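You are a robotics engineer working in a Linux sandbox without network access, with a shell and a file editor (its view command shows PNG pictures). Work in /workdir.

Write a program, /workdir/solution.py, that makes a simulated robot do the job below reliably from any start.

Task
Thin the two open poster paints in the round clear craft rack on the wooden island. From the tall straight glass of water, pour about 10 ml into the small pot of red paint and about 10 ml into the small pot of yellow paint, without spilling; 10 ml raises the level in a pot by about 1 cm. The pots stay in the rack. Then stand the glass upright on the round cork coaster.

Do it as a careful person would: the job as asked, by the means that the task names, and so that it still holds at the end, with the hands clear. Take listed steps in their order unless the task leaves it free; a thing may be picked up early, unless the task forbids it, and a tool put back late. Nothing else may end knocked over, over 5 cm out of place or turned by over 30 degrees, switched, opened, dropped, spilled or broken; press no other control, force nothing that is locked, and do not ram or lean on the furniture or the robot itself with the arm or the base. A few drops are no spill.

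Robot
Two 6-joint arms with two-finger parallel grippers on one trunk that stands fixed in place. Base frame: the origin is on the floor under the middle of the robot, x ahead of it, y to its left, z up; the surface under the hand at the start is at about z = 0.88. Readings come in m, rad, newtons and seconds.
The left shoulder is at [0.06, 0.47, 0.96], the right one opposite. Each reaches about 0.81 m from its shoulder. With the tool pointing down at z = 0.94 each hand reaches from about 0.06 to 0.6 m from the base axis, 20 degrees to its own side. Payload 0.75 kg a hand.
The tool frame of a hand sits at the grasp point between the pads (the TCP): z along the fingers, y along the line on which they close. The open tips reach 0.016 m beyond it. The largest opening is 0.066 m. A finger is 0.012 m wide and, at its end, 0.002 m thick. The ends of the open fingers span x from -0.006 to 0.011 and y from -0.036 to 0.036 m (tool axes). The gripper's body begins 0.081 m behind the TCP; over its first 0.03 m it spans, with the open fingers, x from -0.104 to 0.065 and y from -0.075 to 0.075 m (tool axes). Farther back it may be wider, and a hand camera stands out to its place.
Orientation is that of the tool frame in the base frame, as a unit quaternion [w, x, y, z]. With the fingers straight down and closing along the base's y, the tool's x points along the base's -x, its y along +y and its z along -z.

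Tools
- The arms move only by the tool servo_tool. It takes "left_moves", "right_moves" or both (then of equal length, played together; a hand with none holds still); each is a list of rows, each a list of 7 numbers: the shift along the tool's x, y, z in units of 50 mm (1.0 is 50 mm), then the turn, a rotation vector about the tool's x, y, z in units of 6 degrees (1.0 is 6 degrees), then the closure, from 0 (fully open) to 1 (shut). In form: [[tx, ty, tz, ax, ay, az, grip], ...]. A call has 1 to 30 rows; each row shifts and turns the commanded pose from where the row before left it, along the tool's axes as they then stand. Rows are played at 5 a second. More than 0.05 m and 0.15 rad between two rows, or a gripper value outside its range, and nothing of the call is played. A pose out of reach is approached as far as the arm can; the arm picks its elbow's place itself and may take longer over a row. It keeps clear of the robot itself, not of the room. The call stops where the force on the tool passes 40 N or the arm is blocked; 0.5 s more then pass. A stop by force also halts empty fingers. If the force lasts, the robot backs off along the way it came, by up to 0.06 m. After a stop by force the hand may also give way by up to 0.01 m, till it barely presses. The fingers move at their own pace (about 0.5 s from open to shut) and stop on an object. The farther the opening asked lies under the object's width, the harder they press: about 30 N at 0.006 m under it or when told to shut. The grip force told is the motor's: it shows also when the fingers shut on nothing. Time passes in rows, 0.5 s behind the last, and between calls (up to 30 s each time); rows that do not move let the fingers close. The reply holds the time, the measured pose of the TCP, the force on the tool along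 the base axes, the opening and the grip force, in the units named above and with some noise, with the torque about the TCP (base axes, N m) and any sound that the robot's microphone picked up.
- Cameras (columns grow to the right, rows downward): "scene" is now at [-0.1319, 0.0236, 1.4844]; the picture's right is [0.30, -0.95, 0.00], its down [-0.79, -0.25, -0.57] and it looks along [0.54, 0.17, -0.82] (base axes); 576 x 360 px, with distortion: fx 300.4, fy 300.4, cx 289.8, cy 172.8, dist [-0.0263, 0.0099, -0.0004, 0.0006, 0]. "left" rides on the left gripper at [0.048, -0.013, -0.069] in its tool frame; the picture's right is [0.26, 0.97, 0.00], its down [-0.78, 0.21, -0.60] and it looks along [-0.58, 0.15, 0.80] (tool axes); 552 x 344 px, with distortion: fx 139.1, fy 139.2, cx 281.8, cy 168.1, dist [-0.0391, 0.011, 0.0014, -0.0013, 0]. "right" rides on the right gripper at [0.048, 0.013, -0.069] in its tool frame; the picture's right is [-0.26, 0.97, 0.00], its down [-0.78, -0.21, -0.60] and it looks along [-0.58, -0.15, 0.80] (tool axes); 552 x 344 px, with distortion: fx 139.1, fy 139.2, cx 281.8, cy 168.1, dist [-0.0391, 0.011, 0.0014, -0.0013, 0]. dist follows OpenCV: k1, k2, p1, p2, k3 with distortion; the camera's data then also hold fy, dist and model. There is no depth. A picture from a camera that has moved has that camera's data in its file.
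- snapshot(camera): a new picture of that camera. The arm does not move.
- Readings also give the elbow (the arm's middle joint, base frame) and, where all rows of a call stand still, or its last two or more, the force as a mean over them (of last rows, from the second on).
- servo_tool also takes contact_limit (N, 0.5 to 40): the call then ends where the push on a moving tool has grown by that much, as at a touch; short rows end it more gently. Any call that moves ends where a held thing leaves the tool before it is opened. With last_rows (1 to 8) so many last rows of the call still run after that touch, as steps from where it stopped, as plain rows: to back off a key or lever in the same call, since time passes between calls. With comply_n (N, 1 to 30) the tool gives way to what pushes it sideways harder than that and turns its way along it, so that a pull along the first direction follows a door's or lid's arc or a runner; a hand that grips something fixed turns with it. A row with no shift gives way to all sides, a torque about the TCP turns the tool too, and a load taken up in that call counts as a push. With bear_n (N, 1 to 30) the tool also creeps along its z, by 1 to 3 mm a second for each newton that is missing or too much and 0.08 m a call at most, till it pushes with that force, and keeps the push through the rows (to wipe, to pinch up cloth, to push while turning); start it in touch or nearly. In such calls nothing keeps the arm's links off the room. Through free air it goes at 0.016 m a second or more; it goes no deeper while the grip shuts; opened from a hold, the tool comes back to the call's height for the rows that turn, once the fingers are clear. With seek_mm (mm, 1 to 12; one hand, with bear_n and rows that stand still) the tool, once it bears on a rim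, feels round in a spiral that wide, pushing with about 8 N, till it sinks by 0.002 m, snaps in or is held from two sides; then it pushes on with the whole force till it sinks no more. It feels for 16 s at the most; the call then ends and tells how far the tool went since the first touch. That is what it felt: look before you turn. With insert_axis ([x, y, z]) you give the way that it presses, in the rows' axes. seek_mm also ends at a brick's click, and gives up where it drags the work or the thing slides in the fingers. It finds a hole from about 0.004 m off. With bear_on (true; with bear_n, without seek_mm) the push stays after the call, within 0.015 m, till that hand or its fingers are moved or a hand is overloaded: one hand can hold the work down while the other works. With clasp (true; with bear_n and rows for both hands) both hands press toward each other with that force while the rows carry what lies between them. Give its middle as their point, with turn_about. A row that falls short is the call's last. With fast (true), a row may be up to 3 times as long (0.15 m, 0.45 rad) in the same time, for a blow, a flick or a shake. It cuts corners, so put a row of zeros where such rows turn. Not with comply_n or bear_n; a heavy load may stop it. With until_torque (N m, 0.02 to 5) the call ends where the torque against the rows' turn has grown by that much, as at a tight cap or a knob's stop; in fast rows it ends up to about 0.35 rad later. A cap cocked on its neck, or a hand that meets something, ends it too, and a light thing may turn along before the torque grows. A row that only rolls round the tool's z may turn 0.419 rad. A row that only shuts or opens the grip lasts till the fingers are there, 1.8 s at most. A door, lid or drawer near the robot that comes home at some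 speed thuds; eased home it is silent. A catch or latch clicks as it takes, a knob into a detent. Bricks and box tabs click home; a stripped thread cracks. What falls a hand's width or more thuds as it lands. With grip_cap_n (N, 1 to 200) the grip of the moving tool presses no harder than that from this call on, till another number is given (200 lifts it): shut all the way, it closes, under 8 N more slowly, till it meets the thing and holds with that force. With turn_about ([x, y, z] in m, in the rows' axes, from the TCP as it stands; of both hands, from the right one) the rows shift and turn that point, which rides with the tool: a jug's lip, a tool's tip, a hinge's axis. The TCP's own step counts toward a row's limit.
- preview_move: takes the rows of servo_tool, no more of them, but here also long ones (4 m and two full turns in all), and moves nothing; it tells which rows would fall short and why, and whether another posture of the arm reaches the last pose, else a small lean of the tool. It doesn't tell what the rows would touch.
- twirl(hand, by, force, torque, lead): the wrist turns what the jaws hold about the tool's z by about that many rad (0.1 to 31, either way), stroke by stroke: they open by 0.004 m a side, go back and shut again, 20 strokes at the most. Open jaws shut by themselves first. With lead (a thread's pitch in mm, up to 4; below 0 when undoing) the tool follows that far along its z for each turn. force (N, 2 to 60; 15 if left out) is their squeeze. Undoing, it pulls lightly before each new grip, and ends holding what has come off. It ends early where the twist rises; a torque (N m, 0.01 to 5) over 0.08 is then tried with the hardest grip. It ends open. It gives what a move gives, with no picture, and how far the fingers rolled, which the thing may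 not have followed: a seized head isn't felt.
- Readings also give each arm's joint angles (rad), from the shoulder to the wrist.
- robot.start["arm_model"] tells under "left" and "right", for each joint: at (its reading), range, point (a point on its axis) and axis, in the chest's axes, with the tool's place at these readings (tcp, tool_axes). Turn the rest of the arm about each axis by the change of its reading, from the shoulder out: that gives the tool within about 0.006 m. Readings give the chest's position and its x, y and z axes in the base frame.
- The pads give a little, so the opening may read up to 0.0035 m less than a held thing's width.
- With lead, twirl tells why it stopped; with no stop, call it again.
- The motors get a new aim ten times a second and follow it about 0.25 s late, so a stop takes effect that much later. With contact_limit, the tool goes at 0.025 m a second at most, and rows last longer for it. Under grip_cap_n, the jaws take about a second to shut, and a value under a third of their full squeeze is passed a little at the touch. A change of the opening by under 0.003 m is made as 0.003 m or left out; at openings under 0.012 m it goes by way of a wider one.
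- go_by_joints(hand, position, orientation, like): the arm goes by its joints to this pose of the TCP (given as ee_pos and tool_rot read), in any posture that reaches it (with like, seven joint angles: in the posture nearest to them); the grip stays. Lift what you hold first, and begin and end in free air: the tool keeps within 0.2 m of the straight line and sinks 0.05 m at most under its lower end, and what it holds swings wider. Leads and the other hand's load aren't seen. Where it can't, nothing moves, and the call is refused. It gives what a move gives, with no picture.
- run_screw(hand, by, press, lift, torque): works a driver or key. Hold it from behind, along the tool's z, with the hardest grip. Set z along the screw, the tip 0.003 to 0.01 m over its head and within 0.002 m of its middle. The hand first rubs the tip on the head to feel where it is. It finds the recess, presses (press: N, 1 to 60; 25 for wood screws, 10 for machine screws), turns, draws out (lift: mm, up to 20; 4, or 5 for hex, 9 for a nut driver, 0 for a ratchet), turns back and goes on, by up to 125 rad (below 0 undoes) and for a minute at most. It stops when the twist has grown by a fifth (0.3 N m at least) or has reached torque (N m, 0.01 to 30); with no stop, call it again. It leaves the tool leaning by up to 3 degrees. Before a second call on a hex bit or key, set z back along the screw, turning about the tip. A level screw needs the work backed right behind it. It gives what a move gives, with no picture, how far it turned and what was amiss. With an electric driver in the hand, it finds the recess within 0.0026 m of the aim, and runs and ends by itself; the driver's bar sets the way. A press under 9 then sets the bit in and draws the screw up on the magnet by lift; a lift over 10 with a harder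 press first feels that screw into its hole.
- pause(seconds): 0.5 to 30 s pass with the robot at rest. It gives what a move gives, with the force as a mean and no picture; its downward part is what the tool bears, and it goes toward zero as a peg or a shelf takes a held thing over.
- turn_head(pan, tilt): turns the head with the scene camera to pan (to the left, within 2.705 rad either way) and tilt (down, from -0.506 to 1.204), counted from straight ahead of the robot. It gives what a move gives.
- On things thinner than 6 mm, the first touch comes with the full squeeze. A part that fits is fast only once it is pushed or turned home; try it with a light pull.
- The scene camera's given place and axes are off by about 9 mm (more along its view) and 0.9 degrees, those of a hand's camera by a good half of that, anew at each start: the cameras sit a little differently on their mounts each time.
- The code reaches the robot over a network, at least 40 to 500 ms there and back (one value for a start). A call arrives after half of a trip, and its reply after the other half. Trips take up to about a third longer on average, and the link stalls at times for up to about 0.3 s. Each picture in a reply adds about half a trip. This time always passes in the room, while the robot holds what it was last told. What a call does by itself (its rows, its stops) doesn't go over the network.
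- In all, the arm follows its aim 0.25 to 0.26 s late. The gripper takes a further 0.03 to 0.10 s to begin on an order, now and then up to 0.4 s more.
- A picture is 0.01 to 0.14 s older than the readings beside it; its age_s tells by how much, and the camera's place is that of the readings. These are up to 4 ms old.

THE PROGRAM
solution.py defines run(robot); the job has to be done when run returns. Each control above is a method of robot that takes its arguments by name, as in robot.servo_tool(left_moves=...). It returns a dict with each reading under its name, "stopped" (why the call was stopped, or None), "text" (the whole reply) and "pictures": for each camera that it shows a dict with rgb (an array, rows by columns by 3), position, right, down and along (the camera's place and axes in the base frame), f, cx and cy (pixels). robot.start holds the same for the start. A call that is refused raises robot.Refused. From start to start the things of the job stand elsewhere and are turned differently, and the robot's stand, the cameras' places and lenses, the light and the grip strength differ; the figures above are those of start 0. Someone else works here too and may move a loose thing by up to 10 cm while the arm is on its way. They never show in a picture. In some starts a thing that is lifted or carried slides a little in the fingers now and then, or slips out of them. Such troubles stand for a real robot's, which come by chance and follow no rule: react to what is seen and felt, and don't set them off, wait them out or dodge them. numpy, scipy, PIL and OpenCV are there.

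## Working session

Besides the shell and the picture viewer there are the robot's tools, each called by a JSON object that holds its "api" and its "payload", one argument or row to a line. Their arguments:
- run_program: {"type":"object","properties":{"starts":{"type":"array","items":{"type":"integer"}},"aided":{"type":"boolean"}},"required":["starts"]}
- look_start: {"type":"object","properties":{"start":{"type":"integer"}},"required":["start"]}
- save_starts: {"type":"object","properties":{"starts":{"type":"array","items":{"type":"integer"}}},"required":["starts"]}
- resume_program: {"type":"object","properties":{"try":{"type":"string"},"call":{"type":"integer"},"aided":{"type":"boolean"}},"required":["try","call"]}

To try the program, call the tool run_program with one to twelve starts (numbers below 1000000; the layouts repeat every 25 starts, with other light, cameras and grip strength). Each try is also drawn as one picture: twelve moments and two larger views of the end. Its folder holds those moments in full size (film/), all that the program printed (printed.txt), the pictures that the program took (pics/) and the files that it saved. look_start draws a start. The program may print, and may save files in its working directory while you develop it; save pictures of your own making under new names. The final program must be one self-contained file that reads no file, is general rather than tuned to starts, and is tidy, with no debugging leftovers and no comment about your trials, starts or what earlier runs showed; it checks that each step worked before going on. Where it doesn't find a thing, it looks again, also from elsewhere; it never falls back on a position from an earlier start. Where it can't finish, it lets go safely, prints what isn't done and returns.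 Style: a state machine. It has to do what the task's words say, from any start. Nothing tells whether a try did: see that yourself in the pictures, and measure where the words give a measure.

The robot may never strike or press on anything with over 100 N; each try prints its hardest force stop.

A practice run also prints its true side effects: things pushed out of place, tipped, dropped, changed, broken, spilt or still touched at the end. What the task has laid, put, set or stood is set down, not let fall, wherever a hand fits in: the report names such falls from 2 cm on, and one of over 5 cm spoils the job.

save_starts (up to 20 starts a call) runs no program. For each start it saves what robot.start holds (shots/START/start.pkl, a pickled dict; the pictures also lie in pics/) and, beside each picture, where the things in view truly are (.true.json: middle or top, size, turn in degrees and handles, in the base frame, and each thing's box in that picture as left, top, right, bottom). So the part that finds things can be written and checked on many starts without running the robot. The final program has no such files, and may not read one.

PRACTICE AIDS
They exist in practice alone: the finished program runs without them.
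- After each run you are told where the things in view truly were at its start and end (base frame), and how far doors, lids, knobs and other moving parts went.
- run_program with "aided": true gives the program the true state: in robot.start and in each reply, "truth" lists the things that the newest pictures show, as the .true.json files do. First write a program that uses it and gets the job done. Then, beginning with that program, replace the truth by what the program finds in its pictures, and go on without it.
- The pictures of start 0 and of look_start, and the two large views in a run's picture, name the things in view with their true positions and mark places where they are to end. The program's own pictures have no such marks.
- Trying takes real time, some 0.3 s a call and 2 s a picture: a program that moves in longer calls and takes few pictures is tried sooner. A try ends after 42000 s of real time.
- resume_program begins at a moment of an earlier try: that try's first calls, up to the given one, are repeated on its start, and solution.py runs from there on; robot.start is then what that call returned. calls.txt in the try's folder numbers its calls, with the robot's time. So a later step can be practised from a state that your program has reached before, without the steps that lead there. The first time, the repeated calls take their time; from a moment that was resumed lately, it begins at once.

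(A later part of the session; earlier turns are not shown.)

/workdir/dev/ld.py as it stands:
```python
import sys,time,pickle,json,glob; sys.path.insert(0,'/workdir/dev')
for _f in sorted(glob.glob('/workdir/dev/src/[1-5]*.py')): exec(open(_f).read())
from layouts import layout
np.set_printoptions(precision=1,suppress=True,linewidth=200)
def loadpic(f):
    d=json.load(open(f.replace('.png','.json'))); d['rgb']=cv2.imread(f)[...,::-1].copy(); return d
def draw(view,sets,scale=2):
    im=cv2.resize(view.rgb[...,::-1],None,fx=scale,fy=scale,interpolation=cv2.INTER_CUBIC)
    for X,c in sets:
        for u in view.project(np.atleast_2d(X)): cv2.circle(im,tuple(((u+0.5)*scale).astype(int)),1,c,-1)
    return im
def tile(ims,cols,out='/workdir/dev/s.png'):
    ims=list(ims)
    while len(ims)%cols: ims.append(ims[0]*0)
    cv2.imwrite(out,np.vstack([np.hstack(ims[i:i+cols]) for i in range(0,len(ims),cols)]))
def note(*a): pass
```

View /workdir/runs/027_start131/film.png

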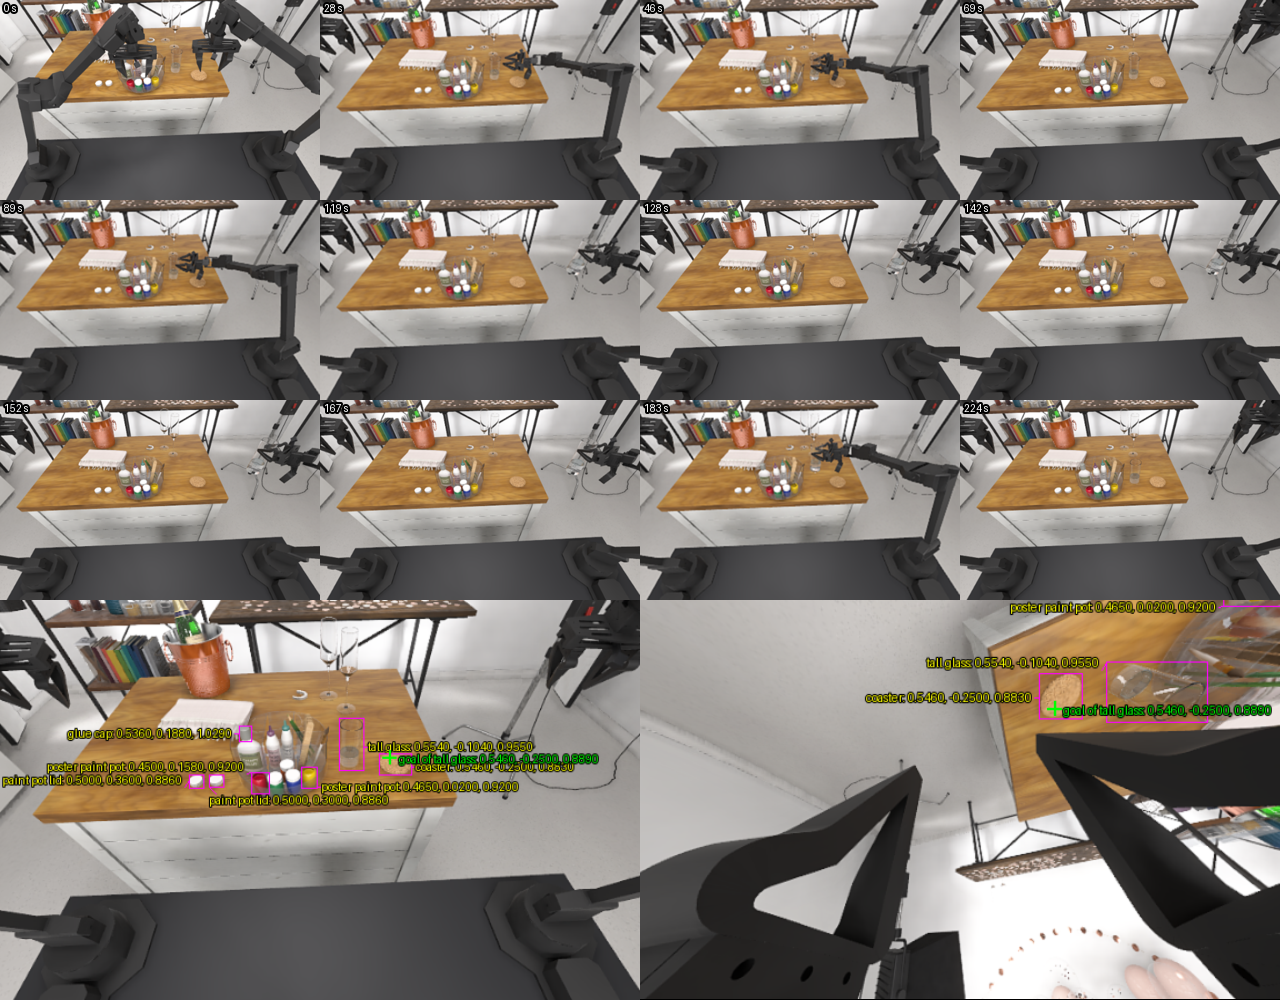

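```bash
cd /workdir; grep -v " play " runs/027_start127/say.txt | grep -v " rim \| aside \| lower \| lean " | cut -c1-200 | sed -n 1,150p
```

```text
   0.0    0 #2 STATE survey
   6.7    8 #9 rack 0.641 0.496 0.389 -0.017
   6.7    8 #10 glass [0.403 0.021 0.88 ] 1.069
   6.7    8 #11 coaster from head [ 0.601 -0.084  0.886] 0.798
   6.7    8 #12 STATE choose
   6.7    9 #13 pourer red {'right': -1, 'left': np.float64(0.0051008114896917735)}
   6.7    9 #14 STATE take
   6.7   10 #15 pourer yellow {'right': np.float64(0.0038908652165638774), 'left': np.float64(0.007216100700541771)}
   6.7   10 #16 stance Stance(azimuth=np.float64(-0.6108652381980153), flip=np.float64(1.0), before=array([ 1.167,  0.107,  2.144, -2.182,  0.682, -0.708]), above=array([ 1.071,  0.166,  1.796, -1.887
   6.7   10 #17 route left [-0.023 -0.192  1.154  0.019  1.908 -0.014] [array([ 1.202, -0.173,  1.735, -0.582,  0.889, -2.341])]
  21.7   25 #23 mount left [ 54.455 -11.733 -69.369]
  21.7   26 #25 sight [-15.624 -14.051  12.517] [-1.701  5.595] 0.599 True
  21.7   27 #26 stance Stance(azimuth=np.float64(-0.6981317007977318), flip=np.float64(1.0), before=array([ 1.166,  0.095,  2.161, -2.296,  0.631, -0.634]), above=array([ 1.084,  0.161,  1.804, -1.971
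  21.7   27 #27 route left [ 1.208 -0.175  1.735 -0.595  0.892 -2.328] [array([ 1.246,  0.035,  2.047, -1.94 ,  0.738, -0.964]), array([ 1.166,  0.095,  2.161, -2.296,  0.631, -0.634])]
  48.3   82 #73 hold [ 38.266   0.961 -10.949] [ 55.825   0.842 -12.871] 0.655
  50.3   88 #78 hold [ 38.234   0.651 -11.422] [ 55.653   0.629 -13.608] 0.657
  55.5   98 #83 hold [ 38.333   0.67  -11.755] [ 55.697   0.495 -13.431] 0.614
  55.5   98 #84 STATE choose
  55.5   98 #85 STATE aim
  55.5   99 #86 way 16.0 -70.0 0.018 -1.0 4.918
  55.5  101 #87 route left [ 1.101  0.133  1.869 -1.981  0.417 -0.97 ] [array([ 0.833, -0.009,  1.947, -1.85 , -0.455, -0.937]), array([ 0.023, -0.322,  2.198, -1.906, -1.333, -0.798])]
  65.1  118 #94 hold [ 37.365   0.252 -14.683] [ 55.165   0.879 -15.454] 0.722
  65.1  118 #95 sight pot [-28.225   5.609  -6.18 ] 0.713
  65.1  119 #96 way 12.0 -70.0 0.018 -1.0 4.903
  69.5  135 #101 hold [ 35.363   0.907 -19.274] [ 53.252   1.789 -21.068] 0.69
  69.5  135 #102 TROUBLE the glass slid in the fingers 
  69.5  135 #103 STATE recover
  72.8  143 #110 hold [ 35.445   0.473 -19.14 ] [ 53.275   1.185 -21.052] 0.704
  72.8  143 #111 STATE choose
  72.8  143 #112 STATE aim
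  72.8  143 #113 way 4.0 -70.0 0.018 -1.0 4.158
  72.8  143 #114 route left [ 0.04  -0.278  2.222 -1.923 -1.388 -0.824] [array([-0.024, -0.142,  2.037, -2.041, -1.68 , -0.904])]
  75.5  150 #119 hold [ 35.233   0.748 -19.2  ] [ 53.089   1.675 -21.483] 0.678
  75.5  150 #120 sight pot [-1.385  5.618  0.985] 0.702
  75.5  151 #121 way 8.0 -75.0 0.021 -1.0 3.363
  79.5  159 #126 hold [ 35.261   0.544 -19.077] [ 53.082   0.797 -21.551] 0.672
  79.5  159 #127 pot red [388.394 263.815 938.195] [3.526 0.564] 0.777
  79.5  159 #128 miss [-14.886  19.125  55.864]
  82.0  165 #133 hold [ 35.251   0.703 -19.209] [ 53.049   1.133 -21.618] 0.675
  82.0  165 #134 pot red [390.874 263.066 940.26 ] [ 4.369 -0.322] 0.691
  82.0  165 #135 miss [-4.93   3.369 22.45 ]
  83.7  169 #140 hold [ 35.251   0.862 -19.5  ] [ 52.972   1.322 -21.795] 0.644
  83.7  170 #141 pot red [392.326 262.921 941.319] [ 4.581 -0.496] 0.662
  83.7  170 #142 miss [-1.609  0.102  7.292]
  86.7  176 #149 hold [ 34.985   0.658 -19.089] [ 52.642   0.62  -22.61 ] 0.628
  86.7  177 #150 pot red [392.165 261.487 940.681] [ 4.391 -4.658] 0.703
  86.7  177 #151 miss [0.178 2.868 0.367]
  88.4  181 #156 hold [ 35.452   0.289 -18.834] [ 53.102   0.283 -21.516] 0.633
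  88.4  181 #157 pot red [392.961 263.134 941.108] [ 4.724 -0.947] 0.685
  88.4  181 #158 miss [-0.608 -1.238 -1.853]
  90.9  185 #163 STATE read_level
  90.9  187 #166 hold [ 35.397   0.259 -18.596] [ 52.986   0.369 -21.798] 0.624
  90.9  187 #167 gauge [392.359 263.105 940.72 ] [ 4.166 -1.568] 0.683
  90.9  187 #168 cycle red 70.5 9.104 0.0 0.0 0.0 74.941 65.149 [-0.587 -1.798 -0.989]
  90.9  187 #169 STATE pour
  90.9  187 #170 TROUBLE the lip is no longer over the red pot 
  90.9  187 #171 STATE recover
  96.7  199 #180 hold [ 35.363   0.092 -19.005] [ 53.387   0.439 -20.796] 0.634
  96.7  199 #181 STATE choose
  96.7  199 #182 STATE aim
  96.7  199 #183 way 8.0 -75.0 0.021 -1.0 3.459
  96.7  199 #184 route left [ 0.    -0.072  2.039 -1.979 -1.644 -0.977] [array([-0.055, -0.167,  2.101, -1.962, -1.675, -0.958])]
  99.0  205 #189 hold [ 35.068   0.553 -19.262] [ 53.023   1.103 -21.684] 0.673
  99.0  205 #190 sight pot [-0.129 -1.601  0.437] 0.734
  99.0  205 #191 STATE choose
  99.0  205 #192 STATE stand_aside
  99.0  205 #193 relay [0.374 0.014 0.876] 0.025 43
  99.0  206 #194 route left [-0.054 -0.164  2.096 -1.963 -1.677 -0.955] [array([ 0.172, -0.225,  2.059, -1.811, -1.548, -0.821]), array([ 0.612, -0.117,  1.639, -1.627, -0.732, -1.144]), array([ 1.22 
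 112.4  234 #203 hold [ 35.141   0.717 -18.974] [ 52.666   0.925 -22.545] 0.726
 112.4  234 #204 margin 36.0
 112.4  234 #205 TROUBLE the place for the glass is too near the table's edge 
 112.4  234 #206 STATE recover
 112.4  236 #209 hold [ 35.137   0.687 -19.011] [ 52.739   0.894 -22.374] 0.729
 112.4  236 #210 STATE choose
 112.4  236 #211 STATE stand_aside
 112.4  236 #212 relay [0.383 0.014 0.876] 0.025 43
 112.4  236 #213 route left [ 1.225  0.244  1.576 -1.271  0.838 -1.538] [array([ 1.199,  0.251,  1.564, -1.252,  0.817, -1.589])]
 114.5  242 #218 hold [ 35.198   0.888 -19.079] [ 52.848   1.374 -22.091] 0.713
 114.5  242 #219 margin 48.0
 114.5  244 #222 hold [ 35.065   0.739 -18.932] [ 52.748   0.833 -22.355] 0.711
 138.3  310 #273 STATE choose
 138.3  310 #274 STATE take
 138.3  310 #275 stance Stance(azimuth=np.float64(-0.6981317007977318), flip=np.float64(1.0), before=array([ 1.186,  0.081,  2.163, -2.257,  0.635, -0.667]), above=array([ 1.1  ,  0.148,  1.806, -1.93
 138.3  310 #276 route left [ 1.319  0.178  1.892 -1.473  0.84  -1.166] [array([ 1.219, -0.195,  1.744, -0.525,  0.863, -2.428])]
 143.1  318 #281 sight [10.494  9.871  8.096] [-2.758  4.875] 0.6 True
 143.1  319 #282 stance Stance(azimuth=np.float64(-0.6108652381980153), flip=np.float64(1.0), before=array([ 1.206,  0.099,  2.138, -2.123,  0.699, -0.754]), above=array([ 1.104,  0.158,  1.792, -1.83
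 143.1  319 #283 route left [ 1.225 -0.195  1.751 -0.543  0.862 -2.414] [array([ 1.222,  0.014,  2.024, -1.803,  0.766, -1.188]), array([ 1.206,  0.099,  2.138, -2.123,  0.699, -0.754])]
 167.8  363 #321 hold [ 38.86    0.109 -12.447] [ 55.908  -0.45  -12.524] 0.649
 169.8  368 #326 hold [ 38.903   0.141 -12.544] [ 55.912  -0.282 -12.511] 0.652
 174.4  378 #331 hold [ 38.909   0.132 -12.509] [ 55.933  -0.225 -12.421] 0.644
 174.4  378 #332 STATE choose
 174.4  378 #333 STATE aim
 174.4  378 #334 way 16.0 -70.0 0.018 -1.0 4.927
 174.4  379 #335 route left [ 1.117  0.147  1.848 -1.866  0.513 -1.058] [array([ 0.69 , -0.129,  1.933, -1.987, -0.508, -0.938]), array([-0.009, -0.26 ,  2.172, -1.9  , -1.336, -0.858])]
 183.8  397 #342 hold [ 36.591   0.289 -17.731] [ 54.743   0.804 -16.893] 0.721
 183.8  398 #343 sight pot [-47.917  -5.601   1.384] 0.632
 183.8  398 #344 way 12.0 -70.0 0.018 -1.0 4.693
 188.1  407 #349 hold [ 36.654   0.026 -17.44 ] [ 54.796   0.56  -16.73 ] 0.687
 188.1  407 #350 pot red [388.7   261.137 937.791] [3.332 1.433] 0.745
 188.1  407 #351 miss [-17.201  15.859  55.887]
 190.7  413 #356 hold [ 36.797  -0.005 -17.802] [ 54.745   0.721 -16.889] 0.675
 190.7  413 #357 pot red [391.776 261.006 939.628] [3.703 0.628] 0.713
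 190.7  413 #358 miss [-4.691  2.29  22.31 ]
 192.4  417 #363 hold [ 36.817   0.093 -17.869] [ 54.74    1.003 -16.892] 0.669
 192.4  417 #364 pot red [392.259 261.216 940.173] [3.043 2.849] 0.739
 192.4  417 #365 miss [-1.498 -1.293  7.631]
 194.1  422 #370 hold [ 36.699   0.192 -17.972] [ 54.744   1.036 -16.877] 0.683
 194.1  422 #371 pot red [393.302 260.655 940.617] [3.23  2.688] 0.702
 194.1  422 #372 miss [-0.797  0.79  -1.521]
 196.6  426 #377 STATE read_level
 196.6  428 #380 hold [ 36.607  -0.016 -17.821] [ 54.807   0.663 -16.689] 0.682
 196.6  428 #381 gauge [393.294 260.452 940.891] [2.844 1.973] 0.708
 196.6  428 #382 cycle red 70.5 10.296 0.0 0.11 0.0 74.911 64.863 [-0.598  1.026 -2.534]
 196.6  428 #383 STATE pour
 198.8  481 #386 STATE read_level
 198.8  488 #389 hold [ 36.545  -0.109 -17.985] [ 54.733   0.486 -16.937] 0.662
 198.8  488 #390 gauge [393.164 260.596 940.768] [2.844 1.973] 0.756
 198.8  488 #391 cycle red 72.7 10.419 0.667 0.109 0.211 75.36 66.157 [-0.935  0.861 -2.682]
 198.8  488 #392 STATE pour
 201.5  582 #395 STATE read_level
 201.5  588 #398 hold [ 36.569  -0.18  -17.88 ] [ 54.752   0.319 -16.881] 0.649
 201.5  588 #399 gauge [392.816 260.48  940.421] [2.844 1.973] 0.703
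 201.5  588 #400 cycle red 74.9 10.569 0.949 0.087 0.465 76.016 65.912 [-0.649  0.783 -1.84 ]
 201.5  588 #401 STATE pour
 204.1  703 #404 STATE read_level
 204.1  709 #407 hold [ 34.918   0.083 -20.298] [ 53.866   0.125 -19.524] 0.622
 204.1  709 #408 gauge [392.777 260.496 940.327] [2.844 1.973] 0.71
 204.1  709 #409 cycle red 76.2 10.36 1.045 0.107 0.553 76.712 66.049 [-2.479  3.875 -1.173]
 204.1  709 #410 STATE pour
 208.9  895 #417 STATE read_level
 208.9  900 #420 hold [ 35.057   0.456 -20.257] [ 53.926   0.961 -19.337] 0.608
 208.9  900 #421 gauge [393.227 260.805 940.878] [2.844 1.973] 0.659
 208.9  900 #422 cycle red 77.2 10.005 0.818 0.085 0.396 78.069 65.687 [-0.994 -1.074  2.324]
 208.9  900 #423 STATE pour
 211.9 1052 #426 STATE read_level
 211.9 1060 #429 hold [ 34.889   0.128 -20.296] [ 53.842   0.097 -19.591] 0.6
 211.9 1060 #430 gauge [393.046 260.963 940.453] [2.844 1.973] 0.644
 211.9 1060 #431 cycle red 79.0 8.138 0.784 0.151 0.88 77.731 65.7 [-0.708 -1.253  2.88 ]
 211.9 1060 #432 STATE pour
 215.1 1241 #435 STATE read_level
 215.1 1248 #438 hold [ 34.892  -0.338 -20.082] [ 53.728  -0.91  -19.883] 0.584
 215.1 1248 #439 gauge [393.264 261.534 940.137] [2.844 1.973] 0.443
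 215.1 1248 #440 cycle red 80.2 4.48 0.898 0.265 4.904 76.795 65.641 [-0.572 -1.108  3.824]
 215.1 1248 #441 STATE pour
 218.3 1398 #444 STATE read_level
 218.3 1406 #447 hold [ 34.921  -0.044 -19.977] [ 53.774  -0.325 -19.776] 0.606
 218.3 1406 #448 gauge [392.931 261.499 940.009] [2.844 1.973] 0.356
 218.3 1406 #449 cycle red 80.2 3.473 1.206 0.899 8.346 76.589 65.744 [-0.24  -1.073  3.953]
 218.3 1406 #450 STATE pour
 221.7 1545 #453 STATE read_level
```

View /workdir/runs/027_start127/film.png

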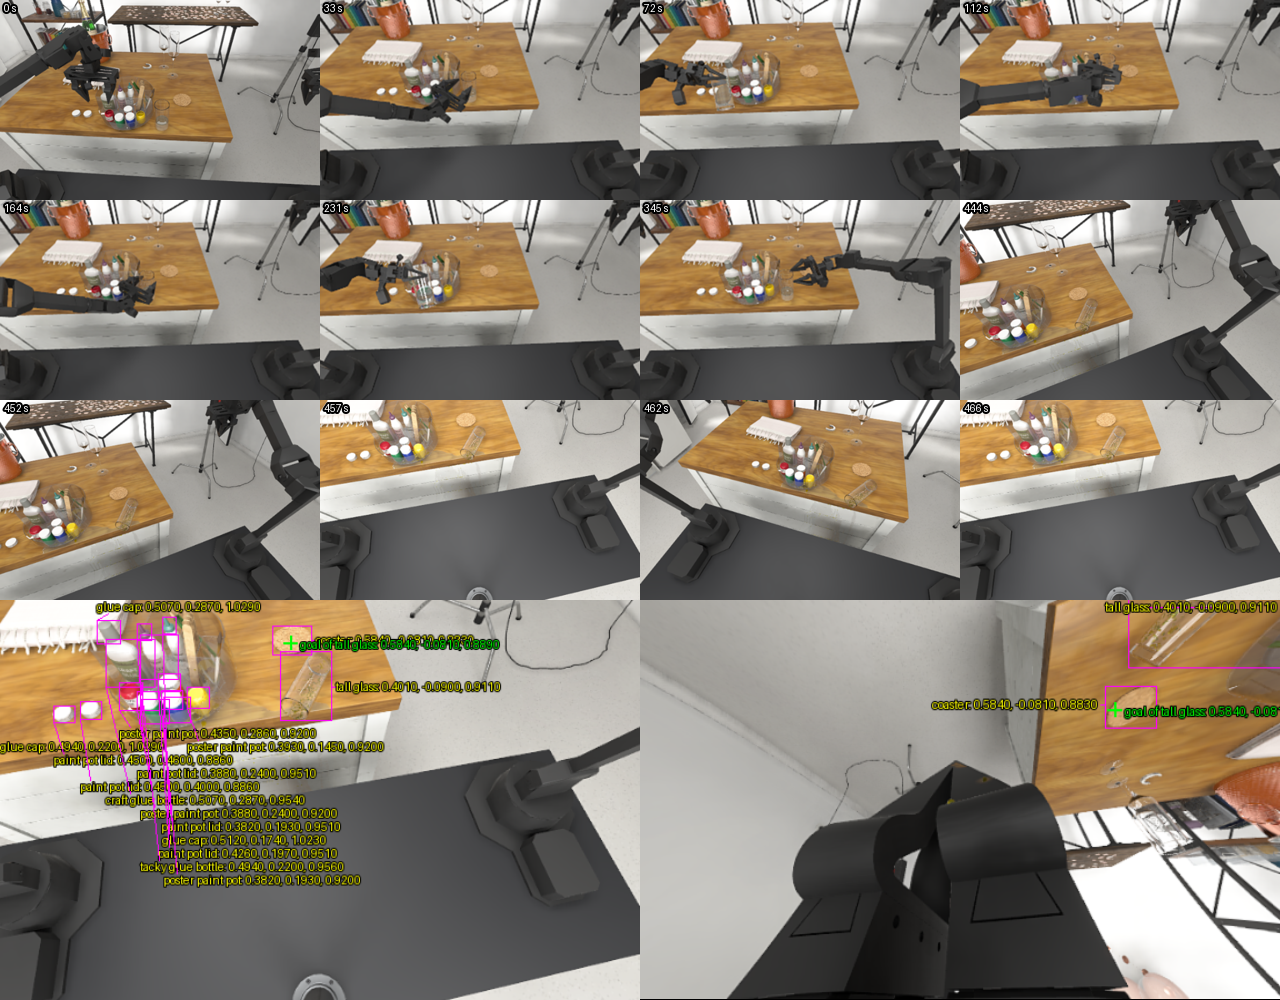

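```bash
cd /workdir; grep -n "" runs/027_start127/say.txt | grep -v " rim \| aside \| lower \| lean " | cut -d: -f2- | awk '$1>283 && $1<312' | cut -c1-230; echo ......;  grep -v " rim \| aside \| lower \| lean " runs/027_start127/say.txt | awk '$1>405 && $1<440' | cut -c1-230
```

```text
 283.9 1831 #550 play right 18 [ 0.312 -0.065  1.328  0.344  1.447  1.08 ] [ -0.01   -4.87   -5.789 -10.231   3.645  -4.991] 0.066 None
 288.1 1837 #552 play right 18 [0.623 0.065 1.506 0.688 0.995 2.159] [ -1.021  -1.303  -5.077 -12.462   6.291  -5.982] 0.066 None
 288.1 1839 #554 mount right [ 46.771  16.5   -71.275]
 288.1 1839 #556 sight [-16.299   5.579  27.631] [ 3.119 -5.511] 0.563 True
 288.1 1840 #557 stance Stance(azimuth=np.float64(1.3962634015954636), flip=np.float64(1.0), before=array([0.7  , 0.294, 1.913, 1.989, 0.757, 0.85 ]), above=array([0.802, 0.35 , 1.565, 1.712, 0.586, 1.262]), score=np.float64(0.024
 288.1 1840 #558 route right [0.623 0.065 1.506 0.688 0.995 2.159] [array([0.654, 0.178, 1.795, 1.435, 0.864, 1.188]), array([0.7  , 0.294, 1.913, 1.989, 0.757, 0.85 ])]
 292.3 1845 #560 play right 12 [0.654 0.173 1.794 1.424 0.853 1.199] [ -0.994  -5.827  -5.856 -23.012  -4.997  14.608] 0.066 None
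 294.3 1848 #562 play right 7 [0.698 0.293 1.92  2.009 0.759 0.824] [ -2.953  -5.427   0.675  -2.901  -2.665 -11.616] 0.066 None
 297.9 1857 #567 play right 7 [0.679 0.356 1.817 1.998 0.812 0.934] [ -0.862  -4.377  11.734 -13.726  -7.834  -2.639] 0.066 None
 300.5 1864 #573 play right 5 [0.714 0.396 1.766 2.021 0.777 0.913] [ -3.946  -2.438   6.767 -15.529  -1.581   5.487] 0.066 None
 302.5 1868 #579 play right 3 [0.728 0.428 1.738 2.03  0.763 0.901] [ -5.422  -0.552  10.421 -10.109   1.973  -4.883] 0.066 None
 305.4 1875 #585 play right 6 [0.752 0.485 1.669 2.03  0.738 0.918] [ -6.649  -0.262   7.013 -21.774   1.222  -0.554] 0.066 None
 309.4 1887 #591 play right 4 [0.756 0.487 1.663 2.035 0.733 0.918] [ -2.649   1.738   1.013 -16.774  -3.778  -0.554] 0.059 None
 309.4 1889 #594 hold [ 37.262   0.979 -10.907] [ 56.139   0.653 -11.437] 0.559
 311.4 1895 #596 play right 5 [0.756 0.457 1.653 1.97  0.705 0.995] [ -2.649  57.293  14.478  -4.998  -4.163 -14.934] 0.059 None
 311.4 1899 #599 hold [ 37.273   1.005 -11.113] [ 56.081   0.622 -11.721] 0.566
......
 407.8 3589 #801 play right 11 [0.799 0.792 1.07  1.47  1.03  2.595] [ 0.129 20.859 -1.218 -9.18  -2.842  1.386] 0.059 None
 407.8 3589 #802 STATE read_level
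 407.8 3596 #805 hold [ 36.322   0.011 -12.863] [ 55.824  -0.285 -12.898] 0.515
 407.8 3596 #806 gauge [429.834 109.701 956.107] [ 2.572 -3.625] 0.634
 407.8 3596 #807 cycle yellow 81.1 5.022 0.79 0.203 6.538 78.177 66.697 [0.476 0.423 2.276]
 407.8 3596 #808 STATE pour
 411.2 3747 #810 play right 12 [0.799 0.792 1.07  1.471 1.03  2.581] [  0.129  20.859  -1.218  -8.18   -2.842 -10.376] 0.059 None
 411.2 3747 #811 STATE read_level
 411.2 3754 #814 hold [ 36.368  -0.011 -12.923] [ 55.835  -0.469 -12.848] 0.543
 411.2 3754 #815 gauge [429.822 109.471 955.64 ] [ 2.572 -3.625] 0.654
 411.2 3754 #816 cycle yellow 81.2 4.984 0.776 0.243 6.922 78.663 65.967 [0.511 0.683 2.903]
 411.2 3754 #817 STATE pour
 414.6 3881 #819 play right 12 [0.799 0.791 1.07  1.473 1.03  2.583] [ 0.129 19.859 -1.218 -6.18  -2.842 -7.816] 0.059 None
 414.6 3881 #820 STATE read_level
 414.6 3887 #823 hold [ 36.392   0.161 -12.993] [ 55.866  -0.366 -12.716] 0.547
 414.6 3887 #824 gauge [430.057 110.217 956.432] [ 2.572 -3.625] 0.329
 414.6 3887 #825 cycle yellow 82.6 0.0 0.998 1.057 10.532 78.434 66.089 [ 0.299 -0.042  3.062]
 416.4 3950 #827 play right 4 [0.799 0.791 1.072 1.473 1.03  2.512] [ 0.129 19.859  0.782 -6.18  -2.842 -3.697] 0.059 None
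 418.2 3984 #829 play right 6 [0.799 0.763 1.019 1.419 1.038 2.606] [  0.129  52.695  -1.102 -10.965  -3.805  -6.188] 0.059 None
 420.8 4018 #831 play right 10 [0.75  0.522 1.187 1.386 1.094 2.506] [  1.689  40.293   0.42   -2.756  -9.032 -12.029] 0.059 None
 420.8 4018 #832 STATE choose
 420.8 4018 #833 STATE set_on_coaster
 420.8 4019 #834 route right [0.75  0.522 1.187 1.386 1.094 2.506] [array([0.68 , 0.437, 1.172, 1.411, 1.039, 2.407]), array([0.509, 0.474, 1.189, 1.413, 1.108, 2.033]), array([0.427, 0.537, 1.148, 1.383, 0.789, 1.617])]
 423.7 4025 #836 play right 6 [0.679 0.442 1.169 1.417 1.047 2.41 ] [ 0.242 43.8   10.663 -4.276  7.406 -9.046] 0.059 None
 426.1 4030 #838 play right 9 [0.51  0.466 1.19  1.41  1.108 2.046] [ 0.954 -5.949 -1.358  0.513 -0.925  4.181] 0.058 None
 429.4 4100 #840 play right 12 [0.426 0.529 1.147 1.396 0.798 1.614] [ -0.186 -11.698  10.628  13.641  15.716   0.87 ] 0.0 stopped in row 12 (right hand): the held thing left the tool; the commanded pose is now the measured one
 429.4 4100 #841 TROUBLE the right arm was stopped: stopped in row 12 (right hand): the held thing left the tool; the commanded pose is now the measured one 
 429.4 4100 #842 STATE recover
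 429.4 4100 #843 TROUBLE the glass is not in the fingers 
 429.4 4100 #844 STATE recover
 429.4 4100 #845 STATE survey
 430.9 4197 #847 play right 4 [0.426 0.504 1.115 1.358 0.806 1.672] [-0.    26.291  7.406  1.269 -3.098  2.302] 0.0 None
 430.9 4197 #848 route right [0.426 0.504 1.115 1.358 0.806 1.672] [array([ 0.  , -0.2 ,  1.15,  0.  ,  1.9 ,  0.  ])]
 435.9 4312 #850 play right 22 [0.204 0.159 1.134 0.693 1.354 0.829] [-5.5   18.743 -4.094 15.269 -2.098  5.302] 0.0 None
```

```bash
cd /workdir; grep -v " play " runs/027_start124/say.txt | grep -v " rim \| aside \| lower \| lean " | awk '$1>95 && $1<300' | cut -c1-200 | sed -n 1,150p
```

```text
  97.6  427 #157 STATE read_level
  97.6  438 #160 hold [ 36.713  -0.156 -20.854] [ 54.659   0.497 -17.173] 0.663
  97.6  438 #161 gauge [485.708 263.805 936.468] [-1.414 -2.908] 0.6
  97.6  438 #162 cycle red 72.7 10.017 0.145 -0.003 0.023 75.999 66.063 [0.471 0.734 0.053]
  97.6  438 #163 STATE pour
 100.5  549 #166 STATE read_level
 100.5  560 #169 hold [ 34.86    0.742 -23.261] [ 52.936   1.38  -21.878] 0.643
 100.5  560 #170 gauge [486.138 263.733 936.856] [-1.414 -2.908] 0.629
 100.5  560 #171 cycle red 74.9 10.055 0.212 -0.03 0.049 77.071 63.455 [-1.708  4.669  0.215]
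 100.5  560 #172 STATE pour
 100.5  560 #173 TROUBLE the lip is no longer over the red pot 
 100.5  560 #174 STATE recover
 105.6  731 #181 hold [ 32.452   0.284 -25.135] [ 52.25    0.857 -23.496] 0.746
 105.6  731 #182 STATE choose
 105.6  731 #183 STATE stand_aside
 105.6  731 #184 relay [ 0.434 -0.039  0.884] 0.025 45
 105.6  732 #185 route left [ 0.04  -0.003  1.901 -1.969 -1.356 -0.738] [array([ 0.418, -0.006,  1.859, -1.72 , -0.96 , -0.954]), array([ 0.478, -0.009,  1.609, -1.554, -0.791, -1.034]), array([ 1.109
 120.0  773 #196 hold [ 32.674   0.377 -22.86 ] [ 53.209   1.312 -21.212] 0.722
 120.0  773 #197 margin 80.0
 120.0  776 #200 hold [ 32.749   0.423 -22.914] [ 53.332   1.445 -20.89 ] 0.722
 148.8  873 #254 STATE choose
 148.8  873 #255 STATE take
 148.8  875 #256 stance Stance(azimuth=np.float64(-0.5235987755982988), flip=np.float64(1.0), before=array([ 1.207,  0.312,  1.802, -1.905,  0.712, -0.973]), above=array([ 1.111,  0.398,  1.419, -1.56
 148.8  875 #257 route left [ 1.251  0.384  1.637 -1.578  0.782 -1.285] [array([ 1.24 ,  0.106,  1.38 , -0.63 ,  1.023, -2.268])]
 154.1  887 #262 sight [ 1.078  3.768 -3.248] [-5.908 -0.931] 0.601 True
 154.1  888 #263 stance Stance(azimuth=np.float64(-0.5235987755982988), flip=np.float64(1.0), before=array([ 1.201,  0.304,  1.816, -1.915,  0.709, -0.963]), above=array([ 1.105,  0.388,  1.434, -1.57
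 154.1  888 #264 route left [ 1.244  0.099  1.391 -0.628  1.014 -2.272] [array([ 1.201,  0.304,  1.816, -1.915,  0.709, -0.963])]
 182.6  965 #314 hold [ 41.458   0.336 -12.801] [ 55.931   0.884 -12.402] 0.661
 185.1  974 #319 hold [ 40.428  -0.022 -14.895] [ 55.635  -0.004 -13.693] 0.647
 189.2  987 #324 hold [ 40.6    -0.241 -14.806] [ 55.674  -0.378 -13.531] 0.583
 189.2  987 #325 STATE choose
 189.2  987 #326 STATE aim
 189.2  988 #327 way 12.0 -75.0 0.024 -1.0 2.678
 189.2  989 #328 route left [ 1.148  0.424  1.452 -1.674  0.63  -1.374] [array([ 0.702,  0.115,  1.557, -1.748, -0.387, -1.19 ]), array([ 0.373, -0.018,  1.775, -1.687, -1.15 , -0.967]), array([-0.028
 201.6 1023 #337 hold [ 38.877   0.476 -18.411] [ 55.11    0.409 -15.669] 0.648
 201.6 1023 #338 sight pot [ 6.69   8.367 -8.337] 0.702
 201.6 1024 #339 way 12.0 -70.0 0.027 -1.0 1.022
 206.3 1037 #344 hold [ 38.93    0.367 -18.359] [ 55.148   0.226 -15.538] 0.647
 206.3 1037 #345 pot red [487.997 266.702 935.622] [-2.887 -1.929] 0.745
 206.3 1037 #346 miss [-8.846 19.405 62.061]
 209.2 1046 #351 hold [ 39.011   0.517 -18.511] [ 55.238   0.386 -15.214] 0.69
 209.2 1046 #352 pot red [487.34  265.314 936.837] [-2.463 -2.642] 0.702
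 209.2 1046 #353 miss [ 0.387  3.771 26.11 ]
 211.3 1054 #358 hold [ 38.971   0.43  -18.474] [ 55.207   0.203 -15.327] 0.675
 211.3 1054 #359 pot red [485.988 264.525 936.853] [-1.774 -3.59 ] 0.671
 211.3 1054 #360 miss [1.364 0.657 7.371]
 213.6 1061 #365 hold [ 38.957   0.436 -18.48 ] [ 55.24    0.256 -15.209] 0.68
 213.6 1061 #366 pot red [485.705 263.755 937.138] [-1.726 -3.207] 0.622
 213.6 1061 #367 miss [ 0.407  1.34  -0.519]
 216.5 1068 #372 STATE read_level
 216.5 1070 #375 hold [ 38.919   0.622 -18.461] [ 55.149   0.71  -15.52 ] 0.665
 216.5 1070 #376 gauge [485.363 263.264 936.844] [-1.721 -2.692] 0.617
 216.5 1070 #377 cycle red 74.9 9.739 0.121 -0.033 0.031 77.03 64.866 [ 0.643  1.157 -0.405]
 216.5 1070 #378 STATE pour
 219.7 1162 #381 STATE read_level
 219.7 1178 #384 hold [ 38.707   0.612 -18.323] [ 55.148   0.102 -15.541] 0.62
 219.7 1178 #385 gauge [485.138 263.189 936.599] [-1.721 -2.692] 0.617
 219.7 1178 #386 cycle red 77.0 8.588 0.786 0.089 1.133 75.419 65.458 [ 0.609  1.319 -0.585]
 219.7 1178 #387 STATE pour
 222.8 1303 #390 STATE read_level
 222.8 1314 #393 hold [ 38.961   0.483 -18.56 ] [ 55.188   0.45  -15.39 ] 0.635
 222.8 1314 #394 gauge [485.932 263.693 935.061] [-1.721 -2.692] 0.521
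 222.8 1314 #395 cycle red 77.8 7.235 0.812 0.07 2.787 75.301 65.594 [0.403 1.604 1.24 ]
 222.8 1314 #396 STATE pour
 225.9 1436 #399 STATE read_level
 225.9 1445 #402 hold [ 39.02    0.171 -18.608] [ 55.267   0.121 -15.111] 0.604
 225.9 1445 #403 gauge [485.768 264.226 935.718] [-1.721 -2.692] 0.457
 225.9 1445 #404 cycle red 78.4 4.315 0.643 -0.037 5.3 75.21 65.83 [0.394 1.128 0.3  ]
 225.9 1445 #405 STATE pour
 229.2 1562 #408 STATE read_level
 229.2 1570 #411 hold [ 38.928   0.382 -18.525] [ 55.241   0.14  -15.208] 0.624
 229.2 1570 #412 gauge [485.869 263.993 936.727] [-1.721 -2.692] 0.489
 229.2 1570 #413 cycle red 78.6 5.948 0.771 0.402 7.197 75.289 65.495 [0.424 1.231 0.799]
 229.2 1570 #414 STATE pour
 232.9 1703 #417 STATE read_level
 232.9 1713 #420 hold [ 38.897   0.438 -18.583] [ 55.196   0.293 -15.365] 0.607
 232.9 1713 #421 gauge [485.912 264.06  936.048] [-1.721 -2.692] 0.436
 232.9 1713 #422 cycle red 79.1 4.478 0.855 0.792 9.307 75.355 65.548 [0.381 1.164 1.477]
 239.5 1880 #429 STATE choose
 239.5 1880 #430 STATE aim
 239.5 1881 #431 way 80.0 -70.0 0.015 1.0 5.283
 239.5 1881 #432 route left [ 0.009  0.009  1.894 -1.972 -1.41  -0.833] [array([ 0.649,  0.003,  1.804, -1.698, -0.606, -0.736]), array([ 1.056,  0.139,  1.72 , -1.3  ,  0.647, -0.589])]
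 249.8 1912 #439 hold [ 34.315   0.889 -26.501] [ 51.215   0.119 -25.687] 0.626
 249.8 1912 #440 sight pot [ 6.253 -7.897 18.403] 0.787
 249.8 1912 #441 STATE choose
 249.8 1912 #442 STATE stand_aside
 249.8 1913 #443 relay [ 0.418 -0.049  0.884] 0.026 45
 249.8 1913 #444 route left [ 1.059  0.138  1.716 -1.307  0.646 -0.565] [array([ 1.143,  0.48 ,  1.149, -0.957,  0.789, -1.988])]
 256.5 1932 #449 hold [ 34.204   1.606 -26.517] [ 51.342   1.36  -25.395] 0.635
 256.5 1932 #450 margin 80.0
 256.5 1935 #453 hold [ 34.139   1.66  -26.453] [ 51.247   1.461 -25.581] 0.633
 286.3 2029 #510 STATE choose
 286.3 2029 #511 STATE take
 286.3 2030 #512 stance Stance(azimuth=np.float64(-0.5235987755982988), flip=np.float64(1.0), before=array([ 1.242,  0.324,  1.785, -1.87 ,  0.74 , -0.995]), above=array([ 1.143,  0.406,  1.406, -1.55
 286.3 2030 #513 route left [ 1.279  0.379  1.604 -1.428  0.792 -1.388] [array([ 1.277,  0.121,  1.361, -0.65 ,  1.047, -2.236])]
 290.7 2044 #518 sight [ 0.557  4.218 -3.541] [-5.954 -0.677] 0.563 True
 290.7 2045 #519 stance Stance(azimuth=np.float64(-0.5235987755982988), flip=np.float64(1.0), before=array([ 1.238,  0.313,  1.802, -1.881,  0.738, -0.984]), above=array([ 1.138,  0.394,  1.426, -1.56
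 290.7 2045 #520 route left [ 1.279  0.124  1.36  -0.639  1.049 -2.243] [array([ 1.238,  0.313,  1.802, -1.881,  0.738, -0.984])]
```

```bash
cd /workdir; grep -h "left the tool" runs/*/say.txt | grep play | wc -l; grep -l "left the tool" runs/*/say.txt; for f in $(grep -l "left the tool" runs/02[0-9]*/say.txt); do echo == $f; grep -B7 "play.*left the tool" $f | grep -v " rim \| aside " | cut -c1-190; done; grep " rack " runs/027_start127/say.txt; ls runs/027_start127 runs/027_start127/film; cat dev/lib.py
```

```text
7
runs/018_start24/say.txt
runs/022_start4/say.txt
runs/022_start7/say.txt
runs/024_start109/say.txt
runs/027_start127/say.txt
runs/027_start131/say.txt
== runs/022_start4/say.txt
 179.5  818 #272 play right 5 [-0.007 -0.023  2.536 -1.597 -1.543 -2.543] [  2.142 -13.495  -2.275   2.914  -2.912   1.859] 0.066 None
 184.3  829 #278 play right 4 [-0.005 -0.017  2.538 -1.588 -1.541 -2.543] [ 4.142 -7.495 -0.275 11.914 -0.912  1.859] 0.058 None
 184.3  830 #281 hold [ 37.281  -0.001 -14.135] [56.553 -0.782 -9.162] 0.573
 186.6  834 #283 play right 5 [-0.005 -0.099  2.517 -1.607 -1.543 -2.424] [ 4.142 21.332 12.564  4.187  5.234 -2.978] 0.058 None
 186.6  836 #286 hold [ 37.424   0.039 -14.477] [56.621 -0.641 -8.742] 0.558
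 190.5  868 #288 play right 14 [-0.007 -0.264  2.429 -1.611 -1.55  -2.183] [  2.142  54.007  48.544   7.166  11.252 -86.95 ] 0.0 stopped in row 10 (right hand): the held thing left the tool;
== runs/022_start7/say.txt
 298.9 1051 #413 play right 5 [0.401 0.316 1.972 1.494 1.45  0.927] [ -3.011  -5.807 -10.148  -3.864   5.036  -0.386] 0.066 None
 303.1 1060 #419 play right 4 [0.401 0.318 1.974 1.497 1.449 0.927] [-3.011 -3.807 -8.148 -0.864  4.036 -0.386] 0.059 None
 303.1 1062 #422 hold [ 37.115  -0.514 -11.45 ] [ 56.077  -1.032 -11.708] 0.569
 305.6 1067 #424 play right 5 [0.401 0.274 1.953 1.471 1.449 1.004] [-3.011 37.745  4.282 -9.92  -8.837  1.227] 0.059 None
 305.6 1069 #427 hold [ 37.092  -0.114 -11.42 ] [ 56.111  -0.546 -11.579] 0.564
 309.5 1095 #429 play right 13 [0.401 0.169 1.878 1.461 1.475 1.169] [ -3.011  58.044  34.207   5.382  -9.018 -65.937] 0.0 stopped in row 9 (right hand): the held thing left the tool; the co
== runs/024_start109/say.txt
  55.8  104 #66 hold [ 38.454  -1.15  -10.83 ] [ 55.897   0.604 -12.567] 0.464
  60.4  111 #68 play right 13 [0.332 0.194 1.791 1.583 0.942 1.229] [-0.873 41.902 12.603 -0.451  2.213 -7.633] 0.059 None
  60.4  114 #71 hold [ 38.348  -1.031 -10.905] [ 56.      0.623 -12.099] 0.534
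  60.4  114 #72 STATE choose
  60.4  114 #73 STATE stand_aside
  60.4  114 #74 relay [ 0.333 -0.134  0.876] 0.023 74
  60.4  115 #75 route right [0.332 0.194 1.791 1.583 0.942 1.229] [array([ 0.326, -0.   ,  1.948,  1.393,  1.19 ,  1.153]), array([0.434, 0.084, 1.915, 1.44 , 1.327, 1.168])]
  65.5  167 #77 play right 8 [ 0.321 -0.007  1.941  1.4    1.192  1.15 ] [ 0.767 25.683 -7.523  6.56  -3.374 -0.814] 0.0 stopped in row 8 (right hand): the held thing left the tool; the comm
== runs/027_start127/say.txt
 305.4 1875 #585 play right 6 [0.752 0.485 1.669 2.03  0.738 0.918] [ -6.649  -0.262   7.013 -21.774   1.222  -0.554] 0.066 None
 309.4 1887 #591 play right 4 [0.756 0.487 1.663 2.035 0.733 0.918] [ -2.649   1.738   1.013 -16.774  -3.778  -0.554] 0.059 None
 309.4 1889 #594 hold [ 37.262   0.979 -10.907] [ 56.139   0.653 -11.437] 0.559
 311.4 1895 #596 play right 5 [0.756 0.457 1.653 1.97  0.705 0.995] [ -2.649  57.293  14.478  -4.998  -4.163 -14.934] 0.059 None
 311.4 1899 #599 hold [ 37.273   1.005 -11.113] [ 56.081   0.622 -11.721] 0.566
 315.0 1977 #601 play right 14 [0.759 0.344 1.56  1.742 0.649 1.29 ] [  0.351  47.504  26.292  19.946  -3.075 -43.072] 0.0 stopped in row 12 (right hand): the held thing left the tool; the c
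--
 418.2 3984 #829 play right 6 [0.799 0.763 1.019 1.419 1.038 2.606] [  0.129  52.695  -1.102 -10.965  -3.805  -6.188] 0.059 None
 420.8 4018 #831 play right 10 [0.75  0.522 1.187 1.386 1.094 2.506] [  1.689  40.293   0.42   -2.756  -9.032 -12.029] 0.059 None
 420.8 4018 #832 STATE choose
 420.8 4018 #833 STATE set_on_coaster
 420.8 4019 #834 route right [0.75  0.522 1.187 1.386 1.094 2.506] [array([0.68 , 0.437, 1.172, 1.411, 1.039, 2.407]), array([0.509, 0.474, 1.189, 1.413, 1.108, 2.033]), array([0.427, 0.537,
 423.7 4025 #836 play right 6 [0.679 0.442 1.169 1.417 1.047 2.41 ] [ 0.242 43.8   10.663 -4.276  7.406 -9.046] 0.059 None
 426.1 4030 #838 play right 9 [0.51  0.466 1.19  1.41  1.108 2.046] [ 0.954 -5.949 -1.358  0.513 -0.925  4.181] 0.058 None
 429.4 4100 #840 play right 12 [0.426 0.529 1.147 1.396 0.798 1.614] [ -0.186 -11.698  10.628  13.641  15.716   0.87 ] 0.0 stopped in row 12 (right hand): the held thing left the tool; the c
== runs/027_start131/say.txt
  40.4   65 #52 play right 5 [0.374 0.639 1.393 1.728 0.817 1.028] [-2.095 -4.351  5.114  1.3    3.969 -1.94 ] 0.066 None
  45.6   78 #58 play right 4 [0.377 0.641 1.388 1.73  0.815 1.031] [ 0.905 -2.351  0.114  3.3    1.969  1.06 ] 0.059 None
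  45.6   79 #61 hold [ 36.243   0.994 -11.527] [ 56.043   1.247 -11.849] 0.498
  48.1   83 #63 play right 6 [0.375 0.614 1.372 1.663 0.806 1.112] [-1.095 52.497  9.063  0.36   2.972 -2.208] 0.059 None
  48.1   84 #66 hold [ 36.124   0.998 -11.849] [ 55.935   1.061 -12.366] 0.492
  51.2  109 #68 play right 13 [0.375 0.545 1.309 1.559 0.801 1.269] [  -1.095   66.955   61.919   89.42    -2.902 -123.23 ] 0.0 stopped in row 8 (right hand): the held thing left the tool; t
   6.7    8 #9 rack 0.641 0.496 0.389 -0.017
 278.9 1823 #542 rack 0.554 0.502 0.38 -0.017
 327.7 2078 #616 rack 0.578 0.491 0.374 0.07
 442.0 4357 #855 rack 0.585 0.404 0.371 -0.279
 448.9 4384 #870 TROUBLE the rack or the standing glass was not found 
 450.3 4390 #875 rack 0.584 0.437 0.377 -0.279
 457.2 4414 #890 TROUBLE the rack or the standing glass was not found 
 458.7 4419 #895 rack 0.58 0.439 0.375 -0.262
 465.5 4443 #910 TROUBLE the rack or the standing glass was not found 
runs/027_start127:
calls.txt
film
film.png
log.pkl
pics
printed.txt
say.txt
solution.py

runs/027_start127/film:
00_0s.png
01_33s.png
02_72s.png
03_112s.png
04_164s.png
05_231s.png
06_345s.png
07_444s.png
08_452s.png
09_457s.png
10_462s.png
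11_466s.png
exec(open('/workdir/dev/ld.py').read())
def load(run):
    return pickle.load(open(f'/workdir/runs/{run}/log.pkl','rb'))
def views(L):
    """yields (index, hand, View, q, truth, notes until next view)"""
    out=[]
    for i,e in enumerate(L):
        if e[0]=='view':
            j=i-1
            while L[j][0]!='snapshot': j-=1
            rep=L[j][2]; notes=[]
            for f in L[i+1:]:
                if f[0]=='note': notes.append(f[1])
                else: break
            out.append((i+1,e[1],View(rep['pictures'][e[1]],e[2],e[3]),e[4],rep.get('truth',[]),notes))
    return out
def holdof(n):
    a=np.array(n[2])*DEG; return Hold(np.array(n[1])*1e-3,unit(a))
def crop(v,sets,box,scale,label):
    x0,y0,x1,y1=box; im=draw(v,sets,scale)[int(y0*scale):int(y1*scale),int(x0*scale):int(x1*scale)].copy(); cv2.putText(im,label,(3,16),0,.6,(0,0,255),2); return im
COL=[(0,0,220),(0,150,0),(220,0,0),(0,150,220),(180,0,180),(150,150,0),(0,0,0),(120,120,120),(0,80,140),(255,120,120),(90,200,90),(200,100,255)]
def plot(series,title='',W=520,H=380):
    """series: (x,y,colour index,marker)"""
    im=np.full((H,W,3),255,np.uint8); series=[s for s in series if len(s[0])]
    X=np.concatenate([s[0] for s in series]); Y=np.concatenate([s[1] for s in series]); x0,x1,y0,y1=X.min(),X.max()+1e-9,Y.min(),Y.max()+1e-9
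    fx=lambda x:int(45+(x-x0)/(x1-x0)*(W-60)); fy=lambda y:int(H-25-(y-y0)/(y1-y0)*(H-50))
    def ticks(a,b):
        st=10**np.floor(np.log10((b-a)/4)); st*=[m for m in (1,2,5,10) if (b-a)/(st*m)<=9][0]; return np.arange(np.ceil(a/st)*st,b,st)
    for t in ticks(x0,x1): cv2.line(im,(fx(t),20),(fx(t),H-20),(225,)*3); cv2.putText(im,'%g'%round(t,4),(fx(t)-12,H-5),0,.4,(0,0,0))
    for t in ticks(y0,y1): cv2.line(im,(40,fy(t)),(W,fy(t)),(225,)*3); cv2.putText(im,'%g'%round(t,4),(2,fy(t)+4),0,.4,(0,0,0))
    for x,y,c,m in series:
        P=[(fx(a),fy(b)) for a,b in zip(x,y)]
        if m=='-': cv2.polylines(im,[np.array(P)],False,COL[c%12],1,cv2.LINE_AA)
        else:
            for p in P: cv2.drawMarker(im,p,COL[c%12],{'^':cv2.MARKER_TRIANGLE_UP,'v':cv2.MARKER_TILTED_CROSS,'+':cv2.MARKER_CROSS}[m],7)
    cv2.putText(im,title,(50,14),0,.5,(0,0,0)); return im
```

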